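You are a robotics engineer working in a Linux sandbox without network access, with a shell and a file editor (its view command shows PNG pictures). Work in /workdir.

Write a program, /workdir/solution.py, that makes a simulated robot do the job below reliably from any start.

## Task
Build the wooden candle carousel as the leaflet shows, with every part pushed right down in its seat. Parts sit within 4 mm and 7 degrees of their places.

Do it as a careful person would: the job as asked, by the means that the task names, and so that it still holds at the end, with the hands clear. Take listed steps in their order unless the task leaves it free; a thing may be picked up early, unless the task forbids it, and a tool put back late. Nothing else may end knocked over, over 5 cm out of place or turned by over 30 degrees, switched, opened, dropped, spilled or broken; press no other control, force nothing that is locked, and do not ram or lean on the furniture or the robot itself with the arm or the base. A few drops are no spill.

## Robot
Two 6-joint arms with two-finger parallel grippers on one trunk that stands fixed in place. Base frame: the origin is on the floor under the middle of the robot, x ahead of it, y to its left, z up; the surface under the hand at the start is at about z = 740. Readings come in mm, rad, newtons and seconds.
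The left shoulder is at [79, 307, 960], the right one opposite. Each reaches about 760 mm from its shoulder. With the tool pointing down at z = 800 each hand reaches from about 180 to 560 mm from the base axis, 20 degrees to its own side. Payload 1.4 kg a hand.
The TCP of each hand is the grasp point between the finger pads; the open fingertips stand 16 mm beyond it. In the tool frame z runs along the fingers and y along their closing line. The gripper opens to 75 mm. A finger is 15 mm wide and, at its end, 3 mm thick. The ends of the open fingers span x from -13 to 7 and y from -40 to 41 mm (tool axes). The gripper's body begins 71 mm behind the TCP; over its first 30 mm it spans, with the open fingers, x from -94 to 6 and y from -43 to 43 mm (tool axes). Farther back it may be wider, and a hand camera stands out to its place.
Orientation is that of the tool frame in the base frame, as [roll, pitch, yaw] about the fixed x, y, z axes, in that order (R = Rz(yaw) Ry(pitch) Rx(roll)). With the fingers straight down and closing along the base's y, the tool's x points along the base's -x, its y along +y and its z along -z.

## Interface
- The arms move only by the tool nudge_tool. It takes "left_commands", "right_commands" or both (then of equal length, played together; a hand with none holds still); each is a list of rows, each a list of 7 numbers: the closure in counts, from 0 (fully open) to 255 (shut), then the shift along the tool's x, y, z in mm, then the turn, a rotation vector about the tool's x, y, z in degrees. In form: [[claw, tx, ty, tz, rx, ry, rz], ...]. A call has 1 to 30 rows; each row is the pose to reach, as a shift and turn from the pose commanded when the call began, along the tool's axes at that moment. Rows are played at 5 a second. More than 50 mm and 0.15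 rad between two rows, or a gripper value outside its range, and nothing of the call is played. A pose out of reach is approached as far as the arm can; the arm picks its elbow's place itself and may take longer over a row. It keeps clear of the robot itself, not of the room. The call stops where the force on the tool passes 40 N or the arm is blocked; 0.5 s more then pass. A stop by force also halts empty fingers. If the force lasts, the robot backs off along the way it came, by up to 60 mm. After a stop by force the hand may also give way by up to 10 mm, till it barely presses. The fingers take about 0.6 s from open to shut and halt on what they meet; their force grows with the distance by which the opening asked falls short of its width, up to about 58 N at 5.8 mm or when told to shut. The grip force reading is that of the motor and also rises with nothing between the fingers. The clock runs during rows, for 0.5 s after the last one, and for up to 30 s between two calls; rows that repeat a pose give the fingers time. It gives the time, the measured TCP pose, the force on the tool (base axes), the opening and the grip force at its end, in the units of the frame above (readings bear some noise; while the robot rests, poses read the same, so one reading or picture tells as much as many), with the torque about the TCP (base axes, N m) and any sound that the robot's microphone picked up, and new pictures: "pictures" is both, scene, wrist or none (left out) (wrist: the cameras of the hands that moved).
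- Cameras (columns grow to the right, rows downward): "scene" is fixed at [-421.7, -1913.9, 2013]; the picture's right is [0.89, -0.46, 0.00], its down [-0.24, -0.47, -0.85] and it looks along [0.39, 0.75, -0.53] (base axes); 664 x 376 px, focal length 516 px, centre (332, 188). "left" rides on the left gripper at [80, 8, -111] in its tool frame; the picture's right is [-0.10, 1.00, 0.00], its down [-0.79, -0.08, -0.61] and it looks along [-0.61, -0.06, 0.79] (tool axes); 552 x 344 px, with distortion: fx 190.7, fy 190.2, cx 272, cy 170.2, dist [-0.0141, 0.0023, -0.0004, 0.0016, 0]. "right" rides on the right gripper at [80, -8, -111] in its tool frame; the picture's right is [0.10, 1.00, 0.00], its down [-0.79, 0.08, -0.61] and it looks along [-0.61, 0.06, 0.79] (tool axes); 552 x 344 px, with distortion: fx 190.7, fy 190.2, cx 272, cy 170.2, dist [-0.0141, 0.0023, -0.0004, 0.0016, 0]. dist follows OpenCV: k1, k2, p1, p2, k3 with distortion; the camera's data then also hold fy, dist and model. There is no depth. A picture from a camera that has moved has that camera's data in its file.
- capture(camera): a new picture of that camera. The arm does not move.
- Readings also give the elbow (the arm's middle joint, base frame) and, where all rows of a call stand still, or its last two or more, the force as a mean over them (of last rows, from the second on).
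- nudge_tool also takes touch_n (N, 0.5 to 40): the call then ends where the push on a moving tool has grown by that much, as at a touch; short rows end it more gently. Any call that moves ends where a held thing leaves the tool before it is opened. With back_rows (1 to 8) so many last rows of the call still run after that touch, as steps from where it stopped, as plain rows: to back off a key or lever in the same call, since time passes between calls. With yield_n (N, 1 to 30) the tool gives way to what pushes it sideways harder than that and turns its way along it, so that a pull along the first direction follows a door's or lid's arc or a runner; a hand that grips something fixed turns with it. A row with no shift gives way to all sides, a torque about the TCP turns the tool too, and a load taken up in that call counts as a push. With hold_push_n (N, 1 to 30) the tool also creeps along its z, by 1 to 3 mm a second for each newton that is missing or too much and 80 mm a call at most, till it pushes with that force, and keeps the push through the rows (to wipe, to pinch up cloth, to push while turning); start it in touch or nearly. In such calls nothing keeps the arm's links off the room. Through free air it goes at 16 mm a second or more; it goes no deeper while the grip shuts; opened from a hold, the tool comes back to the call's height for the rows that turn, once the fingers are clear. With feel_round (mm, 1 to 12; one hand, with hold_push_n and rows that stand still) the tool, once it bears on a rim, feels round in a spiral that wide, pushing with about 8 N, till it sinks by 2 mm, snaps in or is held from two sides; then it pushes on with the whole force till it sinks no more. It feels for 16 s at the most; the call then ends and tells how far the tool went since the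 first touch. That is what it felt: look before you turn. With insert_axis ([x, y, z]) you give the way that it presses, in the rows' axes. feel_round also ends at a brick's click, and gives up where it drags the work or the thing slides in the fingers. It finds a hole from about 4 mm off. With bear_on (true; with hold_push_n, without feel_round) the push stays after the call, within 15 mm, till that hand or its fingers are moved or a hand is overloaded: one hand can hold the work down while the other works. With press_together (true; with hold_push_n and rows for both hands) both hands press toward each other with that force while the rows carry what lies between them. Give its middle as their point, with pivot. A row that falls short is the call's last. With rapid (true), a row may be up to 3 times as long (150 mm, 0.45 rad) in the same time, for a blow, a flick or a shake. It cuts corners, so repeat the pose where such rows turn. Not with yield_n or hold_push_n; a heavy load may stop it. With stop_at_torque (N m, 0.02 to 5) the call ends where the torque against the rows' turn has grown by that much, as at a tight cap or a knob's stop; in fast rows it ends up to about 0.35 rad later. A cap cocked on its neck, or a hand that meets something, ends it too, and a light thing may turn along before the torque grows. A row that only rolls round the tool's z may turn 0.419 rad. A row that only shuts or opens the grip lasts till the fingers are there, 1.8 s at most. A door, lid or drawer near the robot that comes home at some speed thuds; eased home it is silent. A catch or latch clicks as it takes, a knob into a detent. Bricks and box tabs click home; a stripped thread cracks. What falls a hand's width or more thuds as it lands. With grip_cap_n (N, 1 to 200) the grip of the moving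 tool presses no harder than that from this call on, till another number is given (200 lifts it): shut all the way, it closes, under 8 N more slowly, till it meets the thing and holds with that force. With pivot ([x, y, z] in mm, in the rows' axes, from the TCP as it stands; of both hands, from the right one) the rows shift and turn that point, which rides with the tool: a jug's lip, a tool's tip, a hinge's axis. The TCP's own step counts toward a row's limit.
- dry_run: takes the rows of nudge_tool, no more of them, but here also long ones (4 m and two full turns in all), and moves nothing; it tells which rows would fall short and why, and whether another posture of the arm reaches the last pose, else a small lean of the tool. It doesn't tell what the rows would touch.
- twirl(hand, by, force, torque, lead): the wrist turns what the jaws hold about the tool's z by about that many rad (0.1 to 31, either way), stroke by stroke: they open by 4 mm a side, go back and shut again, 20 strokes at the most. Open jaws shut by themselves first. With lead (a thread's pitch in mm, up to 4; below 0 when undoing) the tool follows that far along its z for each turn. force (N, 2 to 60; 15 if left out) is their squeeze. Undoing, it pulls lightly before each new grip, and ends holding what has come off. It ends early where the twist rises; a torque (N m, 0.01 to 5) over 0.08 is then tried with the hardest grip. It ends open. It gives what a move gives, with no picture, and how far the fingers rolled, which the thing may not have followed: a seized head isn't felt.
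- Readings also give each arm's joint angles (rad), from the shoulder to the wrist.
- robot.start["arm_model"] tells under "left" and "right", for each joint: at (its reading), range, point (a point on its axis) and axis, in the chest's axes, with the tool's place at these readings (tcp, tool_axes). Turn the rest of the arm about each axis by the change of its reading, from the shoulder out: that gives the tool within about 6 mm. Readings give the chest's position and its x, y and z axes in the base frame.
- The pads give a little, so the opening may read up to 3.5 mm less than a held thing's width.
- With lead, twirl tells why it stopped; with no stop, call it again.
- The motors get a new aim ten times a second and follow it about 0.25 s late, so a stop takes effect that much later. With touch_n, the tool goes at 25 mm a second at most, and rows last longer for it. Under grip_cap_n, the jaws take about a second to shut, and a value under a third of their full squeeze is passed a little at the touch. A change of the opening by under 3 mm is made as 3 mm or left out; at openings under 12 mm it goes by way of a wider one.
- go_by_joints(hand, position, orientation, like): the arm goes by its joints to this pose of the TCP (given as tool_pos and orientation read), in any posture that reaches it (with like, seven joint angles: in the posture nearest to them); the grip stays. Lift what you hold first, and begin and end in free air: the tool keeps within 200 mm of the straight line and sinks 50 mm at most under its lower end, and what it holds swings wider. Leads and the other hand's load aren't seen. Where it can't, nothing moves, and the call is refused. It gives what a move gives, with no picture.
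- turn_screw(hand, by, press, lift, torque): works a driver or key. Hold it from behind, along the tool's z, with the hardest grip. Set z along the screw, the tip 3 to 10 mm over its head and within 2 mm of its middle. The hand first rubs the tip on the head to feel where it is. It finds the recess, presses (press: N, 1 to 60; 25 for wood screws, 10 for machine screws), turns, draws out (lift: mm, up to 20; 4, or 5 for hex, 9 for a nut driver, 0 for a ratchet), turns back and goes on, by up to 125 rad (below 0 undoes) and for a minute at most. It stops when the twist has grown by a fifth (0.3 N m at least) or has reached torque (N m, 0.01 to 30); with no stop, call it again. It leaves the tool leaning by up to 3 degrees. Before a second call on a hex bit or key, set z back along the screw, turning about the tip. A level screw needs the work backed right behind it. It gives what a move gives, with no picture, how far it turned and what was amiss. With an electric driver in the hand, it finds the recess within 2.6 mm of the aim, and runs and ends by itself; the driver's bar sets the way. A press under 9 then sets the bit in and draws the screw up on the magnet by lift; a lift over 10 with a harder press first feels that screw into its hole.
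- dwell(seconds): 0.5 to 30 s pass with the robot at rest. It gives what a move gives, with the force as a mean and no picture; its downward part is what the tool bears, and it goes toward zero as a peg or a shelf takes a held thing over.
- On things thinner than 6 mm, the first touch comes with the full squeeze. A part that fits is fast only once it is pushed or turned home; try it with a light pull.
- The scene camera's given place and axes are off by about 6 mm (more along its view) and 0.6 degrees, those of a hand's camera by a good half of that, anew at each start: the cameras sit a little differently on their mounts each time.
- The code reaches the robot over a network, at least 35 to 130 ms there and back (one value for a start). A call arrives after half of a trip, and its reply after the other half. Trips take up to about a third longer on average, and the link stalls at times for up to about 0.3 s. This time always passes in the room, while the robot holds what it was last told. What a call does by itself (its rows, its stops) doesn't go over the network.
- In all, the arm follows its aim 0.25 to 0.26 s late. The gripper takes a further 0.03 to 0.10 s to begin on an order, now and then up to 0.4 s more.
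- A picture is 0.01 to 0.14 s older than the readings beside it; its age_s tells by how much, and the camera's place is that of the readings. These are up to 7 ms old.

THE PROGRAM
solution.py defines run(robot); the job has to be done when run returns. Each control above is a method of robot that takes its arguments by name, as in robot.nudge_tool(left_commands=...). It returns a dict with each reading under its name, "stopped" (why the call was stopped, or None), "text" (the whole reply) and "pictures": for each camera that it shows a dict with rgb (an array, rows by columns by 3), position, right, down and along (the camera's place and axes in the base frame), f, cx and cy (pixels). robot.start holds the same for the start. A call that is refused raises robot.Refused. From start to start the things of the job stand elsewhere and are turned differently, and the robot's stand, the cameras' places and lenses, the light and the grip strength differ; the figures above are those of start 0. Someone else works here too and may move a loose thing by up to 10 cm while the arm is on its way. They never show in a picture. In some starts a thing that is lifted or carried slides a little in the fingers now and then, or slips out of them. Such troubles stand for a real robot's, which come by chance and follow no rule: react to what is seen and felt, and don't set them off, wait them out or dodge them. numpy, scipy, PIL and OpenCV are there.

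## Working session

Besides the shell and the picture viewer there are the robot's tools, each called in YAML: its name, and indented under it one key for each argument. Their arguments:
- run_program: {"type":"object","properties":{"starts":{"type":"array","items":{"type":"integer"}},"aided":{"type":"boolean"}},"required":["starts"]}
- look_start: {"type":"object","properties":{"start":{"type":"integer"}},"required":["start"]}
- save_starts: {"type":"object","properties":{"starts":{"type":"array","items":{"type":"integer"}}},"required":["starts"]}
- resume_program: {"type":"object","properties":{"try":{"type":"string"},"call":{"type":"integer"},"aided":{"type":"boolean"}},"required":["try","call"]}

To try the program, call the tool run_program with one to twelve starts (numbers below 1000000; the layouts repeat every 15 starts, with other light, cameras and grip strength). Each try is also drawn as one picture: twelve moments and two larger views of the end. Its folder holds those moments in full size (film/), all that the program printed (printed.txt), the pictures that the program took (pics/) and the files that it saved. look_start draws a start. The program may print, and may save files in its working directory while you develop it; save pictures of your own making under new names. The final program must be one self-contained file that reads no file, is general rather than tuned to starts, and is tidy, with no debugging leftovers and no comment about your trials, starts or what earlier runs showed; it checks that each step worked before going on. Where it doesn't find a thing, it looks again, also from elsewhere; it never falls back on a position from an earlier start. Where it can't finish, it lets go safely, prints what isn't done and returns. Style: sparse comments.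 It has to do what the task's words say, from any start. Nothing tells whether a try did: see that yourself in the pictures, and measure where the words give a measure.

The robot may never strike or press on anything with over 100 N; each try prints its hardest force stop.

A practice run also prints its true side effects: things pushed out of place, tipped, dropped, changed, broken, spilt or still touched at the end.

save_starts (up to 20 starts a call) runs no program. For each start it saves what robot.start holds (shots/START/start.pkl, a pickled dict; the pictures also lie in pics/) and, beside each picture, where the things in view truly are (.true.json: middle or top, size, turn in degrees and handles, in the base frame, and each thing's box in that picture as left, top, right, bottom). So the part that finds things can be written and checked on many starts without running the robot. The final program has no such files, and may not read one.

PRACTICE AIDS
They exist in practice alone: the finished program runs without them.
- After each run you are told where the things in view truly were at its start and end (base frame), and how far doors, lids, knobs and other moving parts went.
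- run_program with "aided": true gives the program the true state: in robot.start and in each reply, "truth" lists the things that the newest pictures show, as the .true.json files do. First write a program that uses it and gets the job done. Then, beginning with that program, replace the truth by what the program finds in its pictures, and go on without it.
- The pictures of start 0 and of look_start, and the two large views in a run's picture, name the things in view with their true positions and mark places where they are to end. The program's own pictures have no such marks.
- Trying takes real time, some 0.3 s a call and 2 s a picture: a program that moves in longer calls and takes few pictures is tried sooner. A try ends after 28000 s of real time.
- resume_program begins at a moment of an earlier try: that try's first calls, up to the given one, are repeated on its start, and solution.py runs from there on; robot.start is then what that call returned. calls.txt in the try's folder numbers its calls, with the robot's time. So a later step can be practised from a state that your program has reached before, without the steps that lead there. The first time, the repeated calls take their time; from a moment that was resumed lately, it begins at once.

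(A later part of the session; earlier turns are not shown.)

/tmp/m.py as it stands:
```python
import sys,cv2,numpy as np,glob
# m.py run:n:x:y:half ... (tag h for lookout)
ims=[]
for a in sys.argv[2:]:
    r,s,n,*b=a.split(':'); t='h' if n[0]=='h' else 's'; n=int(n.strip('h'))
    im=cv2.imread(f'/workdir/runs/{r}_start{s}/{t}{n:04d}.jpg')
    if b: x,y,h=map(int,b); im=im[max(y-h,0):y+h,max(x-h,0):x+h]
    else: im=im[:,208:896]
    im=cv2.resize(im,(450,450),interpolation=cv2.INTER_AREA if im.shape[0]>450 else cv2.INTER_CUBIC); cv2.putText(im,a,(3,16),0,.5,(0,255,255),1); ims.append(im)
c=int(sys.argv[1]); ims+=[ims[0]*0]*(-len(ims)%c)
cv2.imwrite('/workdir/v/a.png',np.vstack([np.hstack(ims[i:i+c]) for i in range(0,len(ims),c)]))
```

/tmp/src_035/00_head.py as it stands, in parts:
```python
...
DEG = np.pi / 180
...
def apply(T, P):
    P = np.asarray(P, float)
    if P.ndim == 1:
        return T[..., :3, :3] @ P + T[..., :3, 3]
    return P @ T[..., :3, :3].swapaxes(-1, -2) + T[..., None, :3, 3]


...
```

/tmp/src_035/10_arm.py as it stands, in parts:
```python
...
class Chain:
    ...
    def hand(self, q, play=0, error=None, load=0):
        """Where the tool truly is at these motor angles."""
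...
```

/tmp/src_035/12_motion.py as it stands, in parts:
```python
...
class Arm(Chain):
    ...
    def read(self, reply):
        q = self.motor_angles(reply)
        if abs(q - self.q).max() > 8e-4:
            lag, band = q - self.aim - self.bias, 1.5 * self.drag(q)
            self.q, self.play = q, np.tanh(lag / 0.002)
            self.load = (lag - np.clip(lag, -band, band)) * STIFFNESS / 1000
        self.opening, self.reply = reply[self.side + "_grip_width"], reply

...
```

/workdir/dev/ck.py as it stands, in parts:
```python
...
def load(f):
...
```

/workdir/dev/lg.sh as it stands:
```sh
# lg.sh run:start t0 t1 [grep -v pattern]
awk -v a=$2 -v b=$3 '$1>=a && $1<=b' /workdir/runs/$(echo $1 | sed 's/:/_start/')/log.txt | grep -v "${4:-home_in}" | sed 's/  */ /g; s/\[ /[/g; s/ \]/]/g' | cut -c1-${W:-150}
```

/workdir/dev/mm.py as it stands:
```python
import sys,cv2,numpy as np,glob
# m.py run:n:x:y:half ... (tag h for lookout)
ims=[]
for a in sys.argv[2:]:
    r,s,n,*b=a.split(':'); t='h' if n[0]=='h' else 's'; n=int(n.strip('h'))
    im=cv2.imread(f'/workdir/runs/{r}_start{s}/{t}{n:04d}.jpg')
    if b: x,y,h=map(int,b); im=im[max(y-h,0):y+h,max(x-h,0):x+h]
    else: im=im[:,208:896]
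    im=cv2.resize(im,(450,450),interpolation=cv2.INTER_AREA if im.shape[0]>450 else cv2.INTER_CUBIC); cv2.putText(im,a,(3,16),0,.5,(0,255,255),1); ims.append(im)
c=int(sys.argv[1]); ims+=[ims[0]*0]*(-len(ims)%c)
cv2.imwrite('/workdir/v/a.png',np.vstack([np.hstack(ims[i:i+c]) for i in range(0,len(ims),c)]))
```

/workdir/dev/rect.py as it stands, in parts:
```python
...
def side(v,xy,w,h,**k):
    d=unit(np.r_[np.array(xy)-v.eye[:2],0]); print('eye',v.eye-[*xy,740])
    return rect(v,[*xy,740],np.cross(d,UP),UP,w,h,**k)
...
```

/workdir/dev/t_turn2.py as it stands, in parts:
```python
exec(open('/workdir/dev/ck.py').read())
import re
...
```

```bash
cd /workdir && W=150 sh dev/lg.sh 036:13 1090 1235 'home_in\|## ck\|REPLY\|direct\|spun' | grep -v "grasp hub\|fetch" | head -42; echo;  W=150 sh dev/lg.sh 036:3 1560 1750 'home_in\|## ck\|REPLY\|direct\|spun\|fetch' | head -50
```

```text
1090.1 see#137 v235 hub 0.64
1091.7 see#138 v236 hub 0.47
1101.4 at grasp [-0.2 0.5 -0.2 0.5 0.5 -0.2]
1103.6 width 13.1 of 13.8
1104.9 TROUBLE Stopped('stopped in row 5 (left hand): the held thing left the tool; the commanded pose is now the measured one')
1106.4 look for hub [753.8 189.5 750.]
1109.5 found 1 0.67 [754.3 188.2 760.4]
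1109.5 see#139 v237 hub 0.67
1118.5 see#140 v238 hub 0.61
1120.2 see#141 v239 hub 0.46
1127.0 at grasp [0.8 -0.5 1.6 -0.2 -0.3 0.3]
1129.5 width 14.7 of 13.8
1131.3 TROUBLE Stopped('stopped in row 5 (left hand): the held thing left the tool; the commanded pose is now the measured one')
1132.9 look for hub [749.2 189.3 750.]
1136.0 found 1 0.71 [750.6 189.2 760.2]
1136.0 see#142 v240 hub 0.71
1144.5 see#143 v241 hub 0.60
1146.2 see#144 v242 hub 0.44
1146.2 look for hub [749.6 189.9 760.3]
1146.2 found 0 0.47 [747.8 190.4 760.]
1151.0 see#145 v243 hub 0.66
1151.0 TROUBLE Trouble('a thing had to be looked for')
1160.0 see#146 v244 hub 0.61
1161.8 see#147 v245 hub 0.50
1172.4 at grasp [0.3 -0.2 0.4 0.4 -0.1 0.3]
1174.7 TROUBLE Stopped('stopped in row 1 (left hand): the held thing left the tool; the commanded pose is now the measured one')
1184.8 see#148 v246 hub 0.57
1186.5 see#149 v247 hub 0.51
1196.0 at grasp [-0.4 -0.2 -1.2 0.1 0.5 0.2]
1198.2 width 15.7 of 13.8
1199.7 see#150 v248 hub* 0.37
1199.7 in hand [0.4 0.2 -0.2 -0.9 -0.6 0.7] 15.7
1199.7 set down hub [619.1 271.6 740.] -3.4
1202.7 see#151 v249 hub* 0.40
1210.8 see#152 v250 hub 0.42
1210.8 look for hub [617.3 270.6 759.6]
1210.8 found 0 0.47 [619. 269.9 759.6]
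1216.5 see#153 v251 hub 0.68
1216.5 TROUBLE Trouble('a thing had to be looked for')
1222.0 see#154 v252 hub 0.70
1223.7 see#155 v253 hub 0.66
1231.4 at grasp [-0.8 -0.4 -1. -0.5 0.2 -0.1]

1560.2 see#175 v316 hub 0.40
1560.2 look for hub [752.1 194.8 759.6]
1560.2 found 0 0.45 [750.9 195. 759.5]
1565.1 see#176 v317 hub 0.62
1565.1 TROUBLE Trouble('a thing had to be looked for')
1566.8 grasp hub left c5.8 w14 at [-4. 7. 39.] tilt 60->60 from [754. 194. 740.] to [605. 212. 740.]
1573.2 see#177 v318 hub 0.55
1574.9 see#178 v319 hub 0.41
1582.0 at grasp [0.2 -0. 0.5 -1.1 0. -1.]
1583.7 TROUBLE Stopped('stopped in row 3 (left hand): the held thing left the tool; the commanded pose is now the measured one')
1586.8 grasp hub left c6.0 w14 at [-4. 7. 39.] tilt 60->60 from [753. 194. 740.] to [312. 76. 740.]
1593.2 see#179 v320 hub 0.54
1595.0 see#180 v321 hub 0.41
1599.9 resync left [-0.1 -0.4 1.6 -0.9 -0.2 0.2] [5.9 75.6 49.1 -6.9 77.3 -3.8]
1610.6 at grasp [-1.6 0.2 -2.6 0.5 0.3 -0.1]
1613.2 width 0.0 of 13.8
1625.6 see#181 v322,323 hub 0.54
1625.6 TROUBLE Trouble('the fingers missed')
1627.6 drag hub left [785.5 187.3 761.9] [-128.1 35.7 0.] tilt 55.5
1634.9 see#182 v324 hub 0.63
1636.4 see#183 v325 hub 0.56
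1663.1 see#184 v326,327 hub 0.00
1663.1 look for hub [647. 224.4 761.3]
1663.1 found 0 0.62 [783.9 188. 760.3]
1663.1 see#185 v327 hub 0.57
1663.1 drag hub left [783.4 188.1 760.4] [-133. 42.6 0.] tilt 53.52
1673.9 see#186 v328 hub 0.62
1675.6 see#187 v329 hub 0.45
1675.6 look for hub [784.3 187. 760.5]
1675.6 found 0 0.48 [783.9 186.8 760.2]
1682.9 see#188 v330 hub 0.60
1682.9 TROUBLE Trouble('a thing had to be looked for')
1684.6 drag hub left [784.3 187.7 760.4] [-128.6 0.8 0.] tilt 56.26
1690.7 see#189 v331 hub 0.64
1692.3 see#190 v332 hub 0.57
1713.3 see#191 v333,334 hub 0.00
1713.3 look for hub [643.1 191.6 760.3]
1721.0 see#192 v335 hub 0.00
1730.3 see#193 v336 hub 0.00
1747.6 see#194 v337 hub 0.01
1747.6 forgotten
```

```bash
cd /workdir && python3 dev/mm.py 4 036:13:138:552:420:130 036:13:150:552:400:130 036:13:152:552:420:130 036:13:155:552:420:130 036:3:178:552:420:130 036:3:180:552:420:130 036:3:183:552:420:130 036:3:190:552:420:130 && echo ok
```

```text
ok
```

View /workdir/v/a.png

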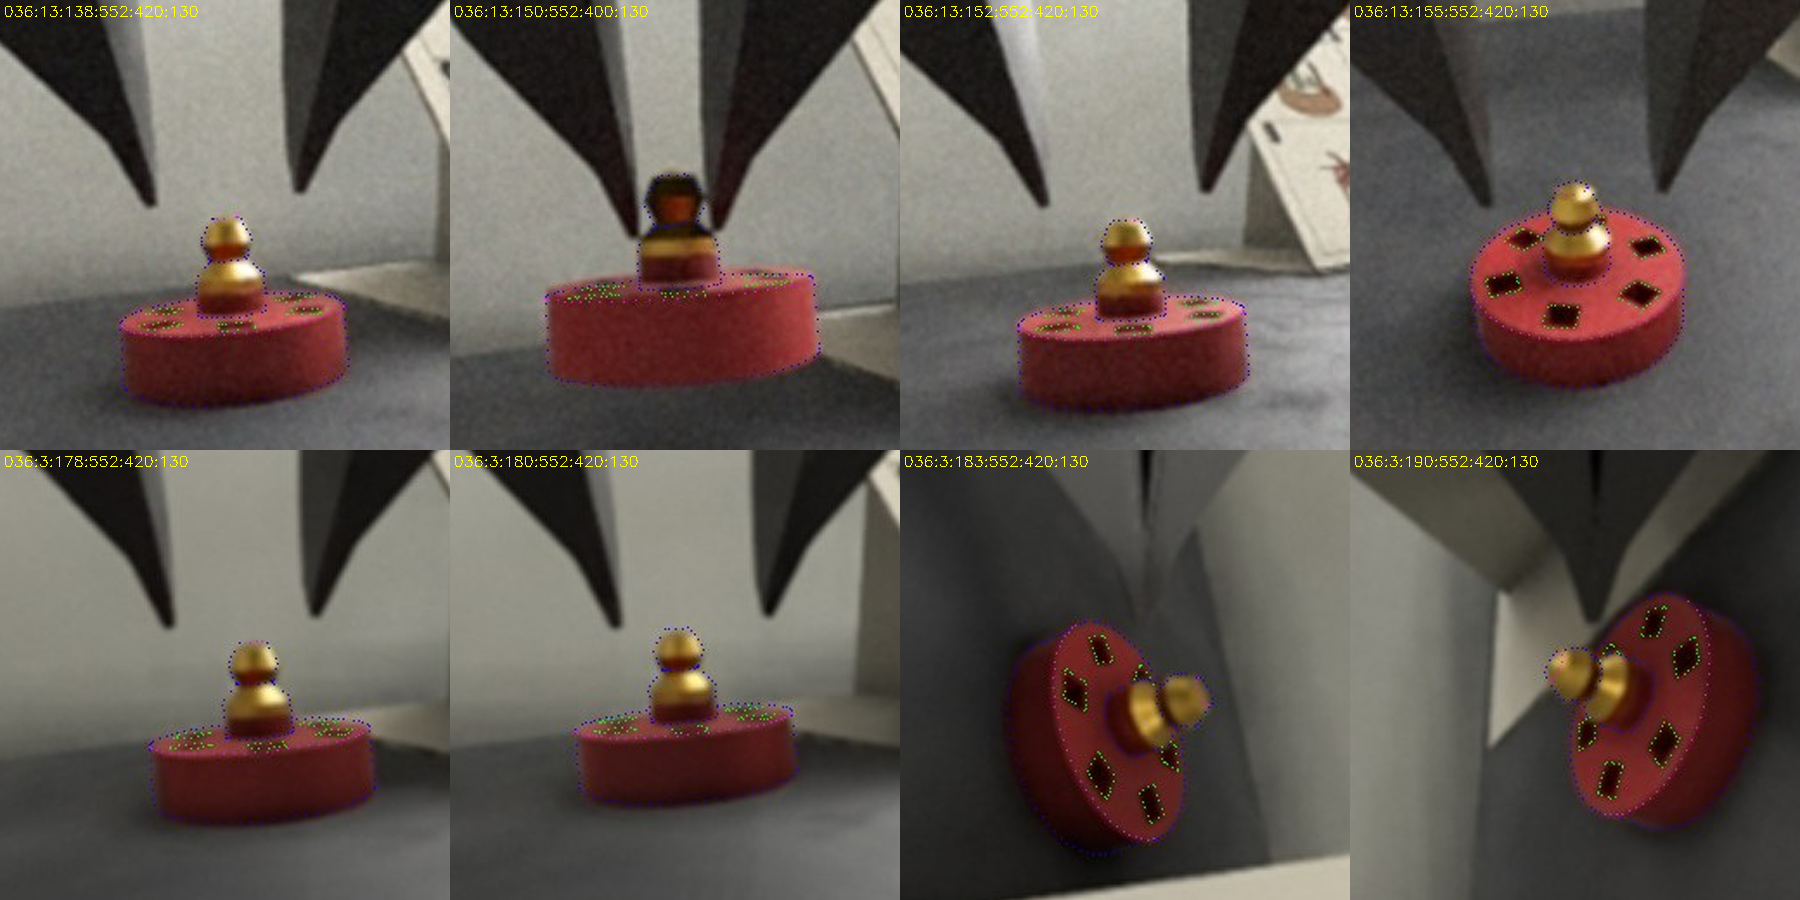

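```bash
cd /workdir && export OMP_NUM_THREADS=1 OPENBLAS_NUM_THREADS=1; cat > dev/sn.py <<'E'
# sn.py run:start t0 t1 : the sends
exec(open('/workdir/dev/ck.py').read())
import glob
R='/workdir/runs/'+sys.argv[1].replace(':','_start'); t0,t1=map(float,sys.argv[2:4])
ck=[f for f in sorted(glob.glob(R+'/v*.pkl'))]; import bisect
k=bisect.bisect(ck,t0,key=lambda f:pickle.load(open(f,'rb'))[0]['time']); j=load(ck[max(k-1,0)])
for l in open(R+'/sends.txt'):
    w=l.split()
    if t0<=float(w[1])<=t1:
        a=j.arms[w[0]!='1']; q0,a0,aim,q,b=np.array(w[4:34],float).reshape(5,6)
        print(a.side[0],w[1],w[2],w[3],'tip',apply(a.hand(q),[0,0,16]),'aim',apply(a.hand(aim+b),[0,0,16])-apply(a.hand(q),[0,0,16]),'lag',(aim+b-q)/DEG,'el %.0f'%(q[2]/DEG),'F',*w[34:])
E
python3 dev/sn.py 036:3 1636 1650 | cat;  python3 dev/sn.py 036:3 1692 1704 | cat; W=150 sh dev/lg.sh 036:9 1760 1975 'home_in\|## ck\|REPLY' | head -40
```

```text
l 1636.4 4 follow tip [760.2 202.3 780.5] aim [ -0.1   1.5 -11.6] lag [-0.3  1.8 -1.8  1.  -0.7 -0.4] el 60 F -6.5 1.0 2.1
l 1637.9 4 follow tip [761.6 198.6 758.8] aim [ 0.7 -1.8 -5.9] lag [-0.   1.2 -0.8 -0.6 -0.7 -0. ] el 58 F -10.9 1.5 3.4
l 1638.8 2 step tip [765.4 201.7 764. ] aim [1.3 0.1 0.9] lag [ 0.1  0.1  0.  -0.7  0.3 -0. ] el 57 F 3.1 0.5 0.0
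l 1639.8 2 step tip [763.8 201.6 759.3] aim [ -4.9  -2.  -15. ] lag [ 0.   1.3 -0.  -0.  -0.6 -0. ] el 57 F -5.1 1.2 2.4
l 1640.8 2 step tip [763.8 201.1 760.3] aim [-0.6 -2.1 -0.8] lag [-0.   0.1  0.1 -0.3 -0.8  0. ] el 57 F -1.0 1.2 -0.1
l 1645.7 21 follow tip [624.8 239.5 740.5] aim [-19.3   2.5 -19.7] lag [-0.3  0.1  1.6  2.7 -0.3 -0.6] el 109 F 4.4 -0.7 0.3
l 1646.7 2 relax tip [625.7 243.7 741.3] aim [-0.9 -4.2 -0.8] lag [ 0.5  0.   0.   0.1  0.2 -0. ] el 109 F -1.6 -0.6 -0.5
l 1648.1 4 follow tip [626.9 248.5 768.3] aim [-1.7 -1.4  3.9] lag [ 0.2 -1.   0.4  0.7  0.1  0.1] el 109 F 3.2 -0.4 -2.3
l 1649.7 5 follow tip [627.7 250.9 804.4] aim [-2.1  1.2  3.9] lag [-0.1 -0.9  0.7  0.1  0.   0. ] el 110 F 1.8 0.0 -3.1
l 1692.3 4 follow tip [765.8 180.7 780.2] aim [ -4.5  -1.6 -12.6] lag [ 0.3  1.  -0.2  0.7  0.4  0.3] el 53 F -5.7 1.9 0.7
l 1693.8 4 follow tip [765.6 181.  758.6] aim [-0.8 -0.9 -6. ] lag [ 0.1  0.7 -0.  -0.7  0.1 -0.3] el 52 F -5.4 0.8 2.1
l 1694.8 2 step tip [768.5 180.6 765.2] aim [ 2.4 -0.8 13.5] lag [ 0.  -1.4  0.6 -0.2 -0.1 -0.1] el 51 F 3.0 -0.4 -1.4
l 1695.7 2 step tip [765.2 180.6 759.9] aim [-0.1 -1.9  0.6] lag [ 0.  -0.1  0.   0.1 -0.5  0.1] el 51 F -5.5 1.9 0.5
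l 1696.7 2 step tip [767.8 180.  763.7] aim [ 0.1 -2.2  0.1] lag [-0.  -0.   0.1 -0.2 -0.7  0. ] el 51 F 1.6 0.0 -0.6
l 1701.6 21 follow tip [623.9 183.1 741.3] aim [-17.8   1.6 -20.7] lag [0.4 0.4 0.9 3.4 0.3 0.6] el 105 F 4.4 0.1 -0.7
l 1702.6 2 relax tip [624.6 184.3 741.7] aim [-0.7 -1.2 -0.4] lag [ 0.1 -0.   0.   0.1 -0.1  0.1] el 105 F 0.9 -0.4 -0.1
l 1704.0 4 follow tip [623.6 186.7 767.9] aim [0.8 1.1 4.9] lag [-0.1 -0.7  0.   0.6  0.1 -0. ] el 107 F 3.5 -0.1 -2.2
1760.3 touch [0.4 0.5 0.6] [-0.2 0.6 -0.9] Fz 3.9 w 12.8
1761.9 slid [-0.2 -1. -0.4] [-0. 0.2 -0.3] Fz -0.2 w 12.8
1765.4 see#168 v246,247 base 0.57 cand* 0.69
1765.4 entered? [-0.4 -0. -10.8] [1.3 0.1 -1.] Fz -0.1 w 12.8
1767.4 pressed [-0.3 0.6 -0.9] [0.3 -0.4 -0.3] Fz 5.5 w 12.8
1768.6 see#169 v248,249 base 0.57 cand* 0.72
1768.6 eased [-0.1 0.4 -0.4] [-0.1 -0.5 -0.3] Fz 0.2 w 12.8
1773.1 see#170 v250,251 base 0.60 cand 0.72
1773.1 released [0.4 0.1 -0.3] [-0. -0.3 -0.3] Fz -3.0 w 30.8
1773.1 direct none
1773.1 fetch none
1790.9 see#171 v252,253 cros 0.76
1790.9 direct none
1790.9 fetch none
1790.9 drag crossbar right [638.7 -389.5 746.4] [-2.4 -36.7 0.] tilt 41.26
1800.1 see#172 v254 cros 0.81
1802.1 see#173 v255 cros 0.77 vane 0.66
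1818.9 see#174 v256,257 cros 0.82
1818.9 direct none
1818.9 fetch none
1818.9 grasp vane right c7.4 w14 at [22. -12. 9.] tilt 11->49 from [604. -344. 746.] to [488. -268. 758.]
1836.0 see#175 v258 boar 0.75 cros 0.86 vane 0.66 vane 0.57
1838.1 see#176 v259 boar 0.71 cros 0.81 vane 0.59
1851.9 at grasp [0.4 0.6 -0.2 0.3 -0.1 0.1]
1854.2 width 12.0 of 13.8
1855.8 see#177 v260 vane* 0.68
1855.8 in hand [-0.7 2. -2.5 12.4 1.3 2.3] 12.0
1855.8 set down vane [526.2 -302. 758.5] 5.2
1863.1 see#178 v261 boar 0.79 vane 0.61 vane* 0.67 vane 0.68
1871.6 see#179 v262 vane 0.67 vane 0.52
1871.6 direct none
1871.6 fetch none
1871.6 drag crossbar right [635.5 -419. 746.8] [-25.4 -19. 0.] tilt 45.86
1879.0 see#180 v263 cros 0.78
1880.9 see#181 v264 cros 0.71 vane 0.69
1903.5 see#182 v265,266 cros 0.81
1903.5 direct none
1903.5 fetch none
1903.5 grasp vane right c2.2 w15 at [7. -2. 9.] tilt 17->18 from [521. -297. 754.] to [536. -266. 754.]
1921.8 see#183 v267 boar 0.78 cros 0.70 vane 0.58 vane 0.61
```

```bash
cd /workdir; wc -l src/*.py; cat dev/limits; nproc; cat src/00_head.py src/05_shape.py src/15_parts.py
```

```text
    96 src/00_head.py
   181 src/05_shape.py
   126 src/10_arm.py
   174 src/12_motion.py
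    95 src/15_parts.py
   142 src/20_view.py
    99 src/30_calib.py
   133 src/35_fit.py
   164 src/40_world.py
   156 src/45_room.py
   164 src/50_grasps.py
   140 src/55_plan.py
    30 src/60_survey.py
   244 src/62_find.py
   121 src/64_move.py
   210 src/66_look.py
   227 src/70_handle.py
   259 src/75_seat.py
   225 src/80_job.py
  2986 total
dict(trouble=8,sim=2300,real=4200)
2
"""Builds the candle carousel: spindle, turntable, trees, pillars, candles, crossbar, hub, vanes."""
import collections
import contextlib
import copy
import functools
import itertools

import cv2
import numpy as np
from scipy import ndimage
from scipy.linalg import block_diag
from scipy.spatial import ConvexHull, cKDTree
from scipy.spatial.transform import Rotation

UP = np.array([0.0, 0.0, 1.0])
EX, EY = np.eye(3)[:2]
ORIGIN = np.zeros(3)
DEG = np.pi / 180
TABLE = 740.0
SIDES = ("left", "right")
RANDOM = np.random.default_rng(0)


# ---------------------------------------------------------------- geometry

def unit(v):
    v = np.asarray(v, float)
    return v / np.maximum(np.linalg.norm(v, axis=-1, keepdims=True), 1e-12)


def norm(v):
    return np.sqrt((np.asarray(v, float) ** 2).sum(-1))


def skew(v):
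    m = np.zeros(v.shape[:-1] + (3, 3))
    m[..., 2, 1], m[..., 0, 2], m[..., 1, 0] = v[..., 0], v[..., 1], v[..., 2]
    return m - m.swapaxes(-1, -2)


def rotation(v):
    v = np.asarray(v, float)
    a = np.maximum(norm(v), 1e-12)[..., None, None]
    k = skew(v) / a
    return np.eye(3) + np.sin(a) * k + (1 - np.cos(a)) * (k @ k)


def rotvec(R):
    return Rotation.from_matrix(R.reshape(-1, 3, 3)).as_rotvec().reshape(R.shape[:-1])


def pose(p=(0, 0, 0), R=np.eye(3)):
    p = np.asarray(p, float)
    T = np.zeros(np.broadcast_shapes(p.shape[:-1], R.shape[:-2]) + (4, 4))
    T[..., :3, :3], T[..., :3, 3], T[..., 3, 3] = R, p, 1
    return T


def turn(axis, angle):
    return pose(R=rotation(np.multiply.outer(angle, axis)))


def inv(T):
    Rt = T[..., :3, :3].swapaxes(-1, -2)
    return pose(-(Rt @ T[..., :3, 3:])[..., 0], Rt)


def apply(T, P):
    P = np.asarray(P, float)
    if P.ndim == 1:
        return T[..., :3, :3] @ P + T[..., :3, 3]
    return P @ T[..., :3, :3].swapaxes(-1, -2) + T[..., None, :3, 3]


def moved(T, twist):
    """T shifted and turned about its own origin, along the outer axes."""
    return pose(T[..., :3, 3] + twist[..., :3], rotation(twist[..., 3:]) @ T[..., :3, :3])


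def offset(T, origin):
    return np.concatenate([T[..., :3, 3] - origin[..., :3, 3],
                           rotvec(T[..., :3, :3] @ origin[..., :3, :3].swapaxes(-1, -2))], -1)


def shifted(T, d):
    return pose(d) @ T


def wrap(a):
    return (a + np.pi) % (2 * np.pi) - np.pi


def aimed(heading, tilt):
    """Tool orientation with level jaws, the fingers leaning by tilt toward heading."""
    return turn(UP, heading) @ turn(EY, np.pi - np.asarray(tilt))



# ---------------------------------------------------------------- shapes

WOOD, RED, GREEN, WHITE, BLACK = range(5)
FAR = 30.0


def ring(radius, spacing):
    a = np.linspace(0, 2 * np.pi, max(int(2 * np.pi * radius / spacing), 8), endpoint=False)
    return np.c_[np.cos(a), np.sin(a), 0 * a]


def between(a, b, spacing):
    n = int(norm(np.subtract(b, a)) / spacing) + 1
    return np.add(a, np.outer((np.arange(n) + 0.5) / n, np.subtract(b, a)))


def table_of(*columns):
    n = max(len(c) for c in columns if np.ndim(c) == 2)
    return np.hstack([np.broadcast_to(c, (n, np.shape(c)[-1] if np.ndim(c) else 1)) for c in columns])


class Round:
    """A convex turned solid, given by its (radius, height) pairs from below.

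    Rows of edges: place, direction, the two faces' normals, colour, is it a hole's rim.
    Rows of flanks: place on the axis, radius, normal (outward, upward), colour.
    """

    def __init__(self, profile, colour=WOOD, at=(0, 0)):
        outline = np.array([(0, profile[0][1]), *profile, (0, profile[-1][1])], float)
        normals = unit(np.diff(outline, axis=0)[:, ::-1] * [1, -1])
        at, widest = np.array([*at, 0.0]), outline[:, 0].max()
        spacing, around = 1.5 + widest / 30, ring(1, 2 * np.arccos(widest / (widest + 0.2)))
        self.planes, self.edges, self.flanks, self.surface = [], [], [], []
        for k, (a, b) in enumerate(itertools.pairwise(outline)):
            n, before = normals[k], normals[k - 1]
            sides = (around if abs(n[0]) > 1e-6 else around[:1]) * n[0] + UP * n[1]
            self.planes.append(table_of(sides, -(sides @ at + n @ a)[:, None]))
            self.surface += [at + ring(r, 3) * r + UP * z for r, z in between(a, b, 3)]
            if k:
                out = ring(a[0], spacing)
                self.edges.append(table_of(at + out * a[0] + UP * a[1], np.cross(UP, out),
                                           out * before[0] + UP * before[1], out * n[0] + UP * n[1], colour, 0))
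            if abs(n[0]) > 1e-6:
                r, z = between(a, b, spacing).T
                self.flanks.append(table_of(at + np.outer(z, UP), r[:, None], n, colour))
        self.corners = np.concatenate([at + around * r + UP * z for r, z in profile])


class Block:
    """The convex hull of some corners."""

    def __init__(self, corners, colour=WOOD):
        self.corners = np.array(corners, float)
        hull = ConvexHull(self.corners)
        self.planes, self.edges, self.flanks, self.surface = [np.unique(hull.equations.round(4), axis=0)], [], [], []
        for f, (corner, normal) in enumerate(zip(self.corners[hull.simplices], hull.equations[:, :3])):
            for k, g in enumerate(hull.neighbors[f]):
                a, b, other = corner[k - 1], corner[k - 2], hull.equations[g, :3]
                if g > f and normal @ other < 0.999:
                    self.edges.append(table_of(between(a, b, 1.5 + norm(b - a) / 80), unit(b - a), normal, other, colour, 0))
                    self.surface.append(between(a, b, 3))
            self.surface += [between(corner[0] + t * (corner[1] - corner[0]), corner[0] + t * (corner[2] - corner[0]), 4)
                             for t in between([0], [1], 4 / norm(corner - corner[0]).max())[:, 0]]


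def box(x, y, z, colour=WOOD):
    return Block(list(itertools.product(x, y, z)), colour)


def round_hole(centre, radius, colour=WOOD):
    out = ring(radius, 1.2)
    return table_of(centre + out * radius, np.cross(UP, out), UP, -out, colour, 1)


def square_hole(seat, width, colour=WOOD):
    sides = [(seat @ turn(UP, k * np.pi / 2))[:3, :3].T for k in range(4)]
    return np.concatenate([table_of(seat[:3, 3] + between(x - y, x + y, 2.4 / width) * width / 2, y, UP, -x, colour, 1)
                           for x, y, _ in sides])


def thinned(P, spacing):
    cells = np.floor(P / spacing).astype(np.int64) @ [1, 1 << 20, 1 << 40]
    return P[np.unique(cells, return_index=True)[1]]


class Shape:
    """A union of convex solids, with the rims of its holes."""

    def __init__(self, solids, holes=()):
        self.solids = [np.concatenate(s.planes).astype(np.float32) for s in solids]
        self.hulls = [s.corners for s in solids]
        self.corners = np.concatenate(self.hulls)
        self.middle = (self.corners.min(0) + self.corners.max(0)) / 2
        self.radius = norm(self.corners - self.middle).max()
        self.flanks = np.concatenate([np.zeros((0, 7))] + [f for s in solids for f in s.flanks])
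        edges = np.concatenate([e for s in solids for e in s.edges] + list(holes))
        self.edges = edges[self.distance(edges[:, :3]) > -0.4]
        surface = np.concatenate([p for s in solids for p in s.surface] + [self.corners])
        self.surface = thinned(surface[self.distance(surface) > -0.4], 2.5)

    def distance(self, P):
        """How far P lies outside, at the least."""
        flat = np.ascontiguousarray(P.reshape(-1, 3).T, np.float32)
        return np.min([(s[:, :3] @ flat + s[:, 3:]).max(0) for s in self.solids], 0).reshape(P.shape[:-1])

    def field(self):
        cell = max(1.0, self.radius / 50)
        low = self.corners.min(0) - FAR
        axes = [np.arange(a, b + cell, cell) for a, b in zip(low, self.corners.max(0) + FAR)]
        slices = [self.distance(np.stack(np.meshgrid(x, *axes[1:], indexing="ij"), -1)[0]) for x in axes[0]]
        return low.astype(np.float32), cell, np.minimum(slices, FAR).astype(np.float16)

    def gap(self, P):
        """The same from a table, and no farther than FAR."""
        low, cell, values = self.field
        k = ((P - low) * np.float32(1 / cell) + np.float32(0.5)).astype(np.int32)
        return values.ravel()[np.ravel_multi_index(np.moveaxis(k, -1, 0), values.shape, mode="clip")]

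    def hides(self, eye, P, margin=-0.4):
        """Whether the shape, grown by margin, lies between the eye and P."""
        hidden = np.zeros(len(P), bool)
        d = P - eye
        t = np.clip(d @ (self.middle - eye) / (d * d).sum(1), 0, 1)
        near = np.nonzero(norm(eye + d * t[:, None] - self.middle) < self.radius + margin + 1)[0]
        d = np.ascontiguousarray(d[near].T, np.float32)
        for s in self.solids if len(near) else ():
            slope = s[:, :3] @ d
            cross = (margin - s[:, 3] - s[:, :3] @ eye).astype(np.float32)[:, None] / np.where(slope == 0, 1e-9, slope)
            hidden[near] |= np.where(slope < 0, cross, 0).max(0, initial=0) < np.where(slope >= 0, cross, 1).min(0, initial=1)
        return hidden

    def outline(self, eye):
        """Edges as seen from eye: place, direction, outward, colour, kind (0 outline, 1 hole's rim, 2 crease)."""
        e = self.edges
        first, second = (((eye - e[:, :3]) * e[:, k:k + 3]).sum(1) > 0 for k in (6, 9))
        rim = e[:, 13] > 0
        crease = first & second & ~rim & ((e[:, 6:9] * e[:, 9:12]).sum(1) < 0.6)
        keep = np.where(rim, first, (first != second) | crease)
        rows = [np.c_[e[:, :6], np.where(rim[:, None], e[:, 9:12], e[:, 6:9] + e[:, 9:12]), e[:, 12], rim + 2 * crease][keep]]
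        f = self.flanks
        to_eye = eye - f[:, :3]
        cosine = (f[:, 3] - f[:, 5] / f[:, 4] * to_eye[:, 2]) / np.maximum(norm(to_eye[:, :2]), 1e-6)
        f, to_eye, cosine = (a[abs(cosine) < 0.98] for a in (f, to_eye, cosine))
        for side in (-1, 1):
            a = np.arctan2(to_eye[:, 1], to_eye[:, 0]) + side * np.arccos(cosine)
            out = np.c_[np.cos(a), np.sin(a), 0 * a]
            rows.append(np.c_[f[:, :3] + out * f[:, 3:4], UP * f[:, 4:5] - out * f[:, 5:6],
                              out * f[:, 4:5] + UP * f[:, 5:6], f[:, 6], 0 * a])
        return np.concatenate(rows)


def wedge(*sections):
    """A piece of the finger: sections of (z, least x, thickness), its pad in the plane y = 0."""
    return Block([(x, y, z) for z, back, thick in sections for x in (back, 6.5) for y in (0, thick)], BLACK)


FINGER = Shape([wedge((16, -5, 2.5), (2, -13, 3.5), (-18, -32, 7.5)),
                wedge((-18, -32, 7.5), (-44, -58, 19), (-55, -74, 25), (-71, -74, 25)),
                wedge((-55, -74, 25), (-60, -95, 25), (-71, -95, 25))])
PALM = Shape([box((-95, 6.5), (-43, 43), (-92, -62), BLACK), box((-97, -60), (-25, 25), (-111, -90), BLACK),
              Round([(30, -205), (30, -90)], BLACK, (-45, 0))])
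CAMERA = Shape([Block([(x, y, z) for x, z in ((82, -105), (101, -124), (86, -137), (67, -120)) for y in (-22, 22)], BLACK),
                box((-20, 70), (-12, 12), (-129, -119), BLACK)])


def hand_bodies(T, opening):
    """Shapes and places of the two fingers, the palm and the camera."""
    half = pose([0, opening / 2, 0])
    return [(FINGER, T @ half), (FINGER, T @ np.diag([1, -1, 1, 1]) @ half), (PALM, T), (CAMERA, T)]


def hides(bodies, eye, P, margin):
    hidden = np.zeros(len(P), bool)
    for shape, T in bodies:
        back = inv(T)
        hidden |= shape.hides(apply(back, eye), apply(back, P), margin)
    return hidden

# ---------------------------------------------------------------- the kit

def slab(x, y, height, corner):
    cuts = (0, corner), (0.3 * corner, 0.3 * corner), (corner, 0)
    return Block([(sx * (x - a), sy * (y - b), z) for sx in (-1, 1) for sy in (-1, 1) for a, b in cuts for z in (0, height)])


def spokes(count, radius, z):
    return [turn(UP, 2 * np.pi * k / count) @ pose([radius, 0, z]) for k in range(count)]


class Part(Shape):
    """A shape of the kit. It looks the same in so many turns about z (0 for a round one)."""

    def __init__(self, name, turns, solids, holes=()):
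        super().__init__(solids, holes)
        self.name, self.turns = name, turns


CUPS = [pose([x, y, 30.5]) for x in (-49.5, 49.5) for y in (-58, 58)]
PILLAR_HOLES, TREE_HOLES, VANE_HOLES = spokes(2, 78, 20), spokes(3, 34, 8.5), spokes(6, 21, 14.7)
BOARD_HOLES = [pose([48 * k - 120, -13, 24]) for k in range(6)]
BLADE = pose([0, 0, 7.35]) @ turn(EX, 30 * DEG)

BASE = Part("base", 2, [Round([(98, 0), (98, 20)]), Round([(8.9, 20), (8.9, 35.5)])]
            + [Round([(10, 20), (10, 30.5)], at=c[:2, 3]) for c in CUPS],
            [round_hole([0, 0, 35.5], 4.2)] + [round_hole(h[:3, 3], 6) for h in PILLAR_HOLES]
            + [round_hole(c[:3, 3], 7.4) for c in CUPS])
SPINDLE = Part("spindle", 0, [Round([(3.9, 0), (3.9, 186), (2.7, 189)]), Round([(8.9, 34.7), (8.9, 38.8)])])
TURNTABLE = Part("turntable", 3, [Round([(50, 8.3), (50, 8.5)], WHITE), Round([(50, 0), (50, 8.3)]), Round([(11.9, 8.5), (11.9, 27)])],
                 [round_hole([0, 0, 27], 4.2)] + [round_hole(h[:3, 3], 3.4, WHITE) for h in TREE_HOLES])
TREE = Part("tree", 0, [Round([(3.15, 0), (3.15, 8)]), Round([(7.7, 8), (7.7, 13)]), Round([(13, 13), (8, 28.5)], GREEN),
                        Round([(10.6, 28.5), (5.4, 43.7)], GREEN), Round([(7.7, 43.7), (1, 62)], GREEN)])
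PILLAR = Part("pillar", 0, [Round([(5.7, 0), (5.7, 14)]), Round([(8.9, 14), (8.9, 24), (7.1, 27)]),
                            Round([(7.1, 27), (8.8, 30), (7.1, 33.5)]), Round([(7.1, 33.5), (8.9, 43), (8.9, 101), (7, 112)]),
                            Round([(7, 112), (8.6, 115.5), (7, 118.5)]), Round([(7, 118.5), (8.8, 122), (8.8, 134.4)]),
                            Round([(4.9, 134.4), (4.9, 149), (3.6, 151)])])
CANDLE = Part("candle", 0, [Round([(6.85, 0), (6.85, 62), (2.5, 69)], RED)])
CROSSBAR = Part("crossbar", 2, [slab(92, 12, 14, 8)],
                [round_hole([x, 0, 14], r) for x, r in ((-78, 5.3), (0, 4.75), (78, 5.3))])
HUB = Part("hub", 6, [Round([(29, 0), (29, 14.7)], RED), Round([(9, 14.7), (9, 23.7), (4.9, 28)]),
                      Round([(4.9, 28), (6.9, 33.4), (3.7, 39)])], [square_hole(h, 8, RED) for h in VANE_HOLES])
VANE = Part("vane", 1, [box((-3.75, 3.75), (-3.75, 3.75), (-14, 0)), box((-3.75, 45.7), (-4.73, 4.73), (0, 12.7)),
                        Block(apply(BLADE, [(x, s * w, z) for x, w in ((30, 8.1), (84.2, 20.2), (90.2, 13.2))
                                            for s in (-1, 1) for z in (-1.5, 1.5)]))])
BOARD = Part("board", 1, [slab(146, 31, 24, 3)], [square_hole(h, 8.5) for h in BOARD_HOLES])
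RACK = Part("rack", 1, [slab(126, 52, 24, 3)], [round_hole([x, -30, 24], 3.5) for x in (-52, 0, 52)])
STORED = {SPINDLE: (RACK, [pose([0, y, 4]) for y in (-30, 30)]),
          PILLAR: (RACK, [pose([x, y, 10]) for x in (-52, 52) for y in (-30, 30)]),
          CANDLE: (RACK, [pose([x, y, 4]) for x in (-104, 104) for y in (-30, 30)]),
          VANE: (BOARD, [turn(UP, a) @ h @ pose(UP * 1.7) @ turn(UP, b * DEG)
                         for h in BOARD_HOLES for a in (0, np.pi) for b in (-90, 90)])}
KIT = {BASE: 1, RACK: 1, BOARD: 1, SPINDLE: 1, PILLAR: 2, CANDLE: 4, TURNTABLE: 1, HUB: 1, TREE: 3, CROSSBAR: 1, VANE: 6}


def resting(part, up, above=0.0):
    """The part on the table, with this one of its directions upward."""
    up = unit(up)
    T = pose(R=rotation(unit(np.cross(up, UP) + 1e-9 * EX) * np.arccos(up[2]))) @ pose(-part.middle)
    return shifted(T, UP * (TABLE + above - apply(T, part.corners)[:, 2].min()))


ON_BLADE, ON_SIDE = np.array([-0.213, -0.489, 0.846]), np.array([0.139, -0.988, 0.069])
LYING = {TREE: (1, 0, -0.14), CANDLE: EX, PILLAR: EX, SPINDLE: (1, 0, 0.035)}
TIPS = {VANE: np.array([0, 0, -14.0])}


class Step:
    """A step of the leaflet: the seats of a part in its holder, how far it travels into them, and the last push (N)."""

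    def __init__(self, part, holder, seats, depth, push, guides):
        self.part, self.holder, self.seats, self.depth, self.push, self.guides = part, holder, seats, depth, push, guides
        count = {CROSSBAR: 2, VANE: 1}.get(part, 36)
        self.turns, self.lift = turn(UP, 2 * np.pi * np.arange(count) / count), depth + 16
        more = {TURNTABLE: [UP * 27], CROSSBAR: [(-78, 0, 16.6), (78, 0, 16.6)]}.get(part, [])
        self.mouths = np.array([TIPS.get(part, ORIGIN) + UP * depth, *more])


def sunk(holes, depth):
    return [hole @ pose(-UP * depth) for hole in holes]


STEPS = [Step(SPINDLE, BASE, [pose(UP * 4.3)], 31.2, 7, [BASE]),
         Step(TURNTABLE, BASE, [pose(UP * 43.2)], 150, 4, [BASE, SPINDLE]),
         Step(TREE, TURNTABLE, sunk(TREE_HOLES, 8), 8, 6, [BASE, TURNTABLE, SPINDLE, TREE]),
         Step(PILLAR, BASE, sunk(PILLAR_HOLES, 14), 14, 8, [BASE]),
         Step(CANDLE, BASE, sunk(CUPS, 10.5), 10.5, 8, [BASE]),
         Step(CROSSBAR, BASE, [pose(UP * 140.4)], 53, 7, [BASE, SPINDLE, PILLAR]),
         Step(HUB, BASE, [pose(UP * 172)], 21.3, 5, [BASE, SPINDLE, CROSSBAR]),
         Step(VANE, HUB, VANE_HOLES, 14, 5, [BASE, HUB, VANE])]
STEP_OF = {step.part: step for step in STEPS}
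PEGS = {SPINDLE: (0.15, 1.8, 3), TREE: (0.17, 1.4, 2), PILLAR: (0.15, 2, 3), CANDLE: (0.15, 2, 2.5)}  # lean, lead (mm), push (N)
WHEELS = TURNTABLE, HUB
BUILT = {s.part: (s.holder, [seat @ T for seat in s.seats for T in s.turns[:36 // s.part.turns if s.part in WHEELS else 1]]) for s in STEPS}
```

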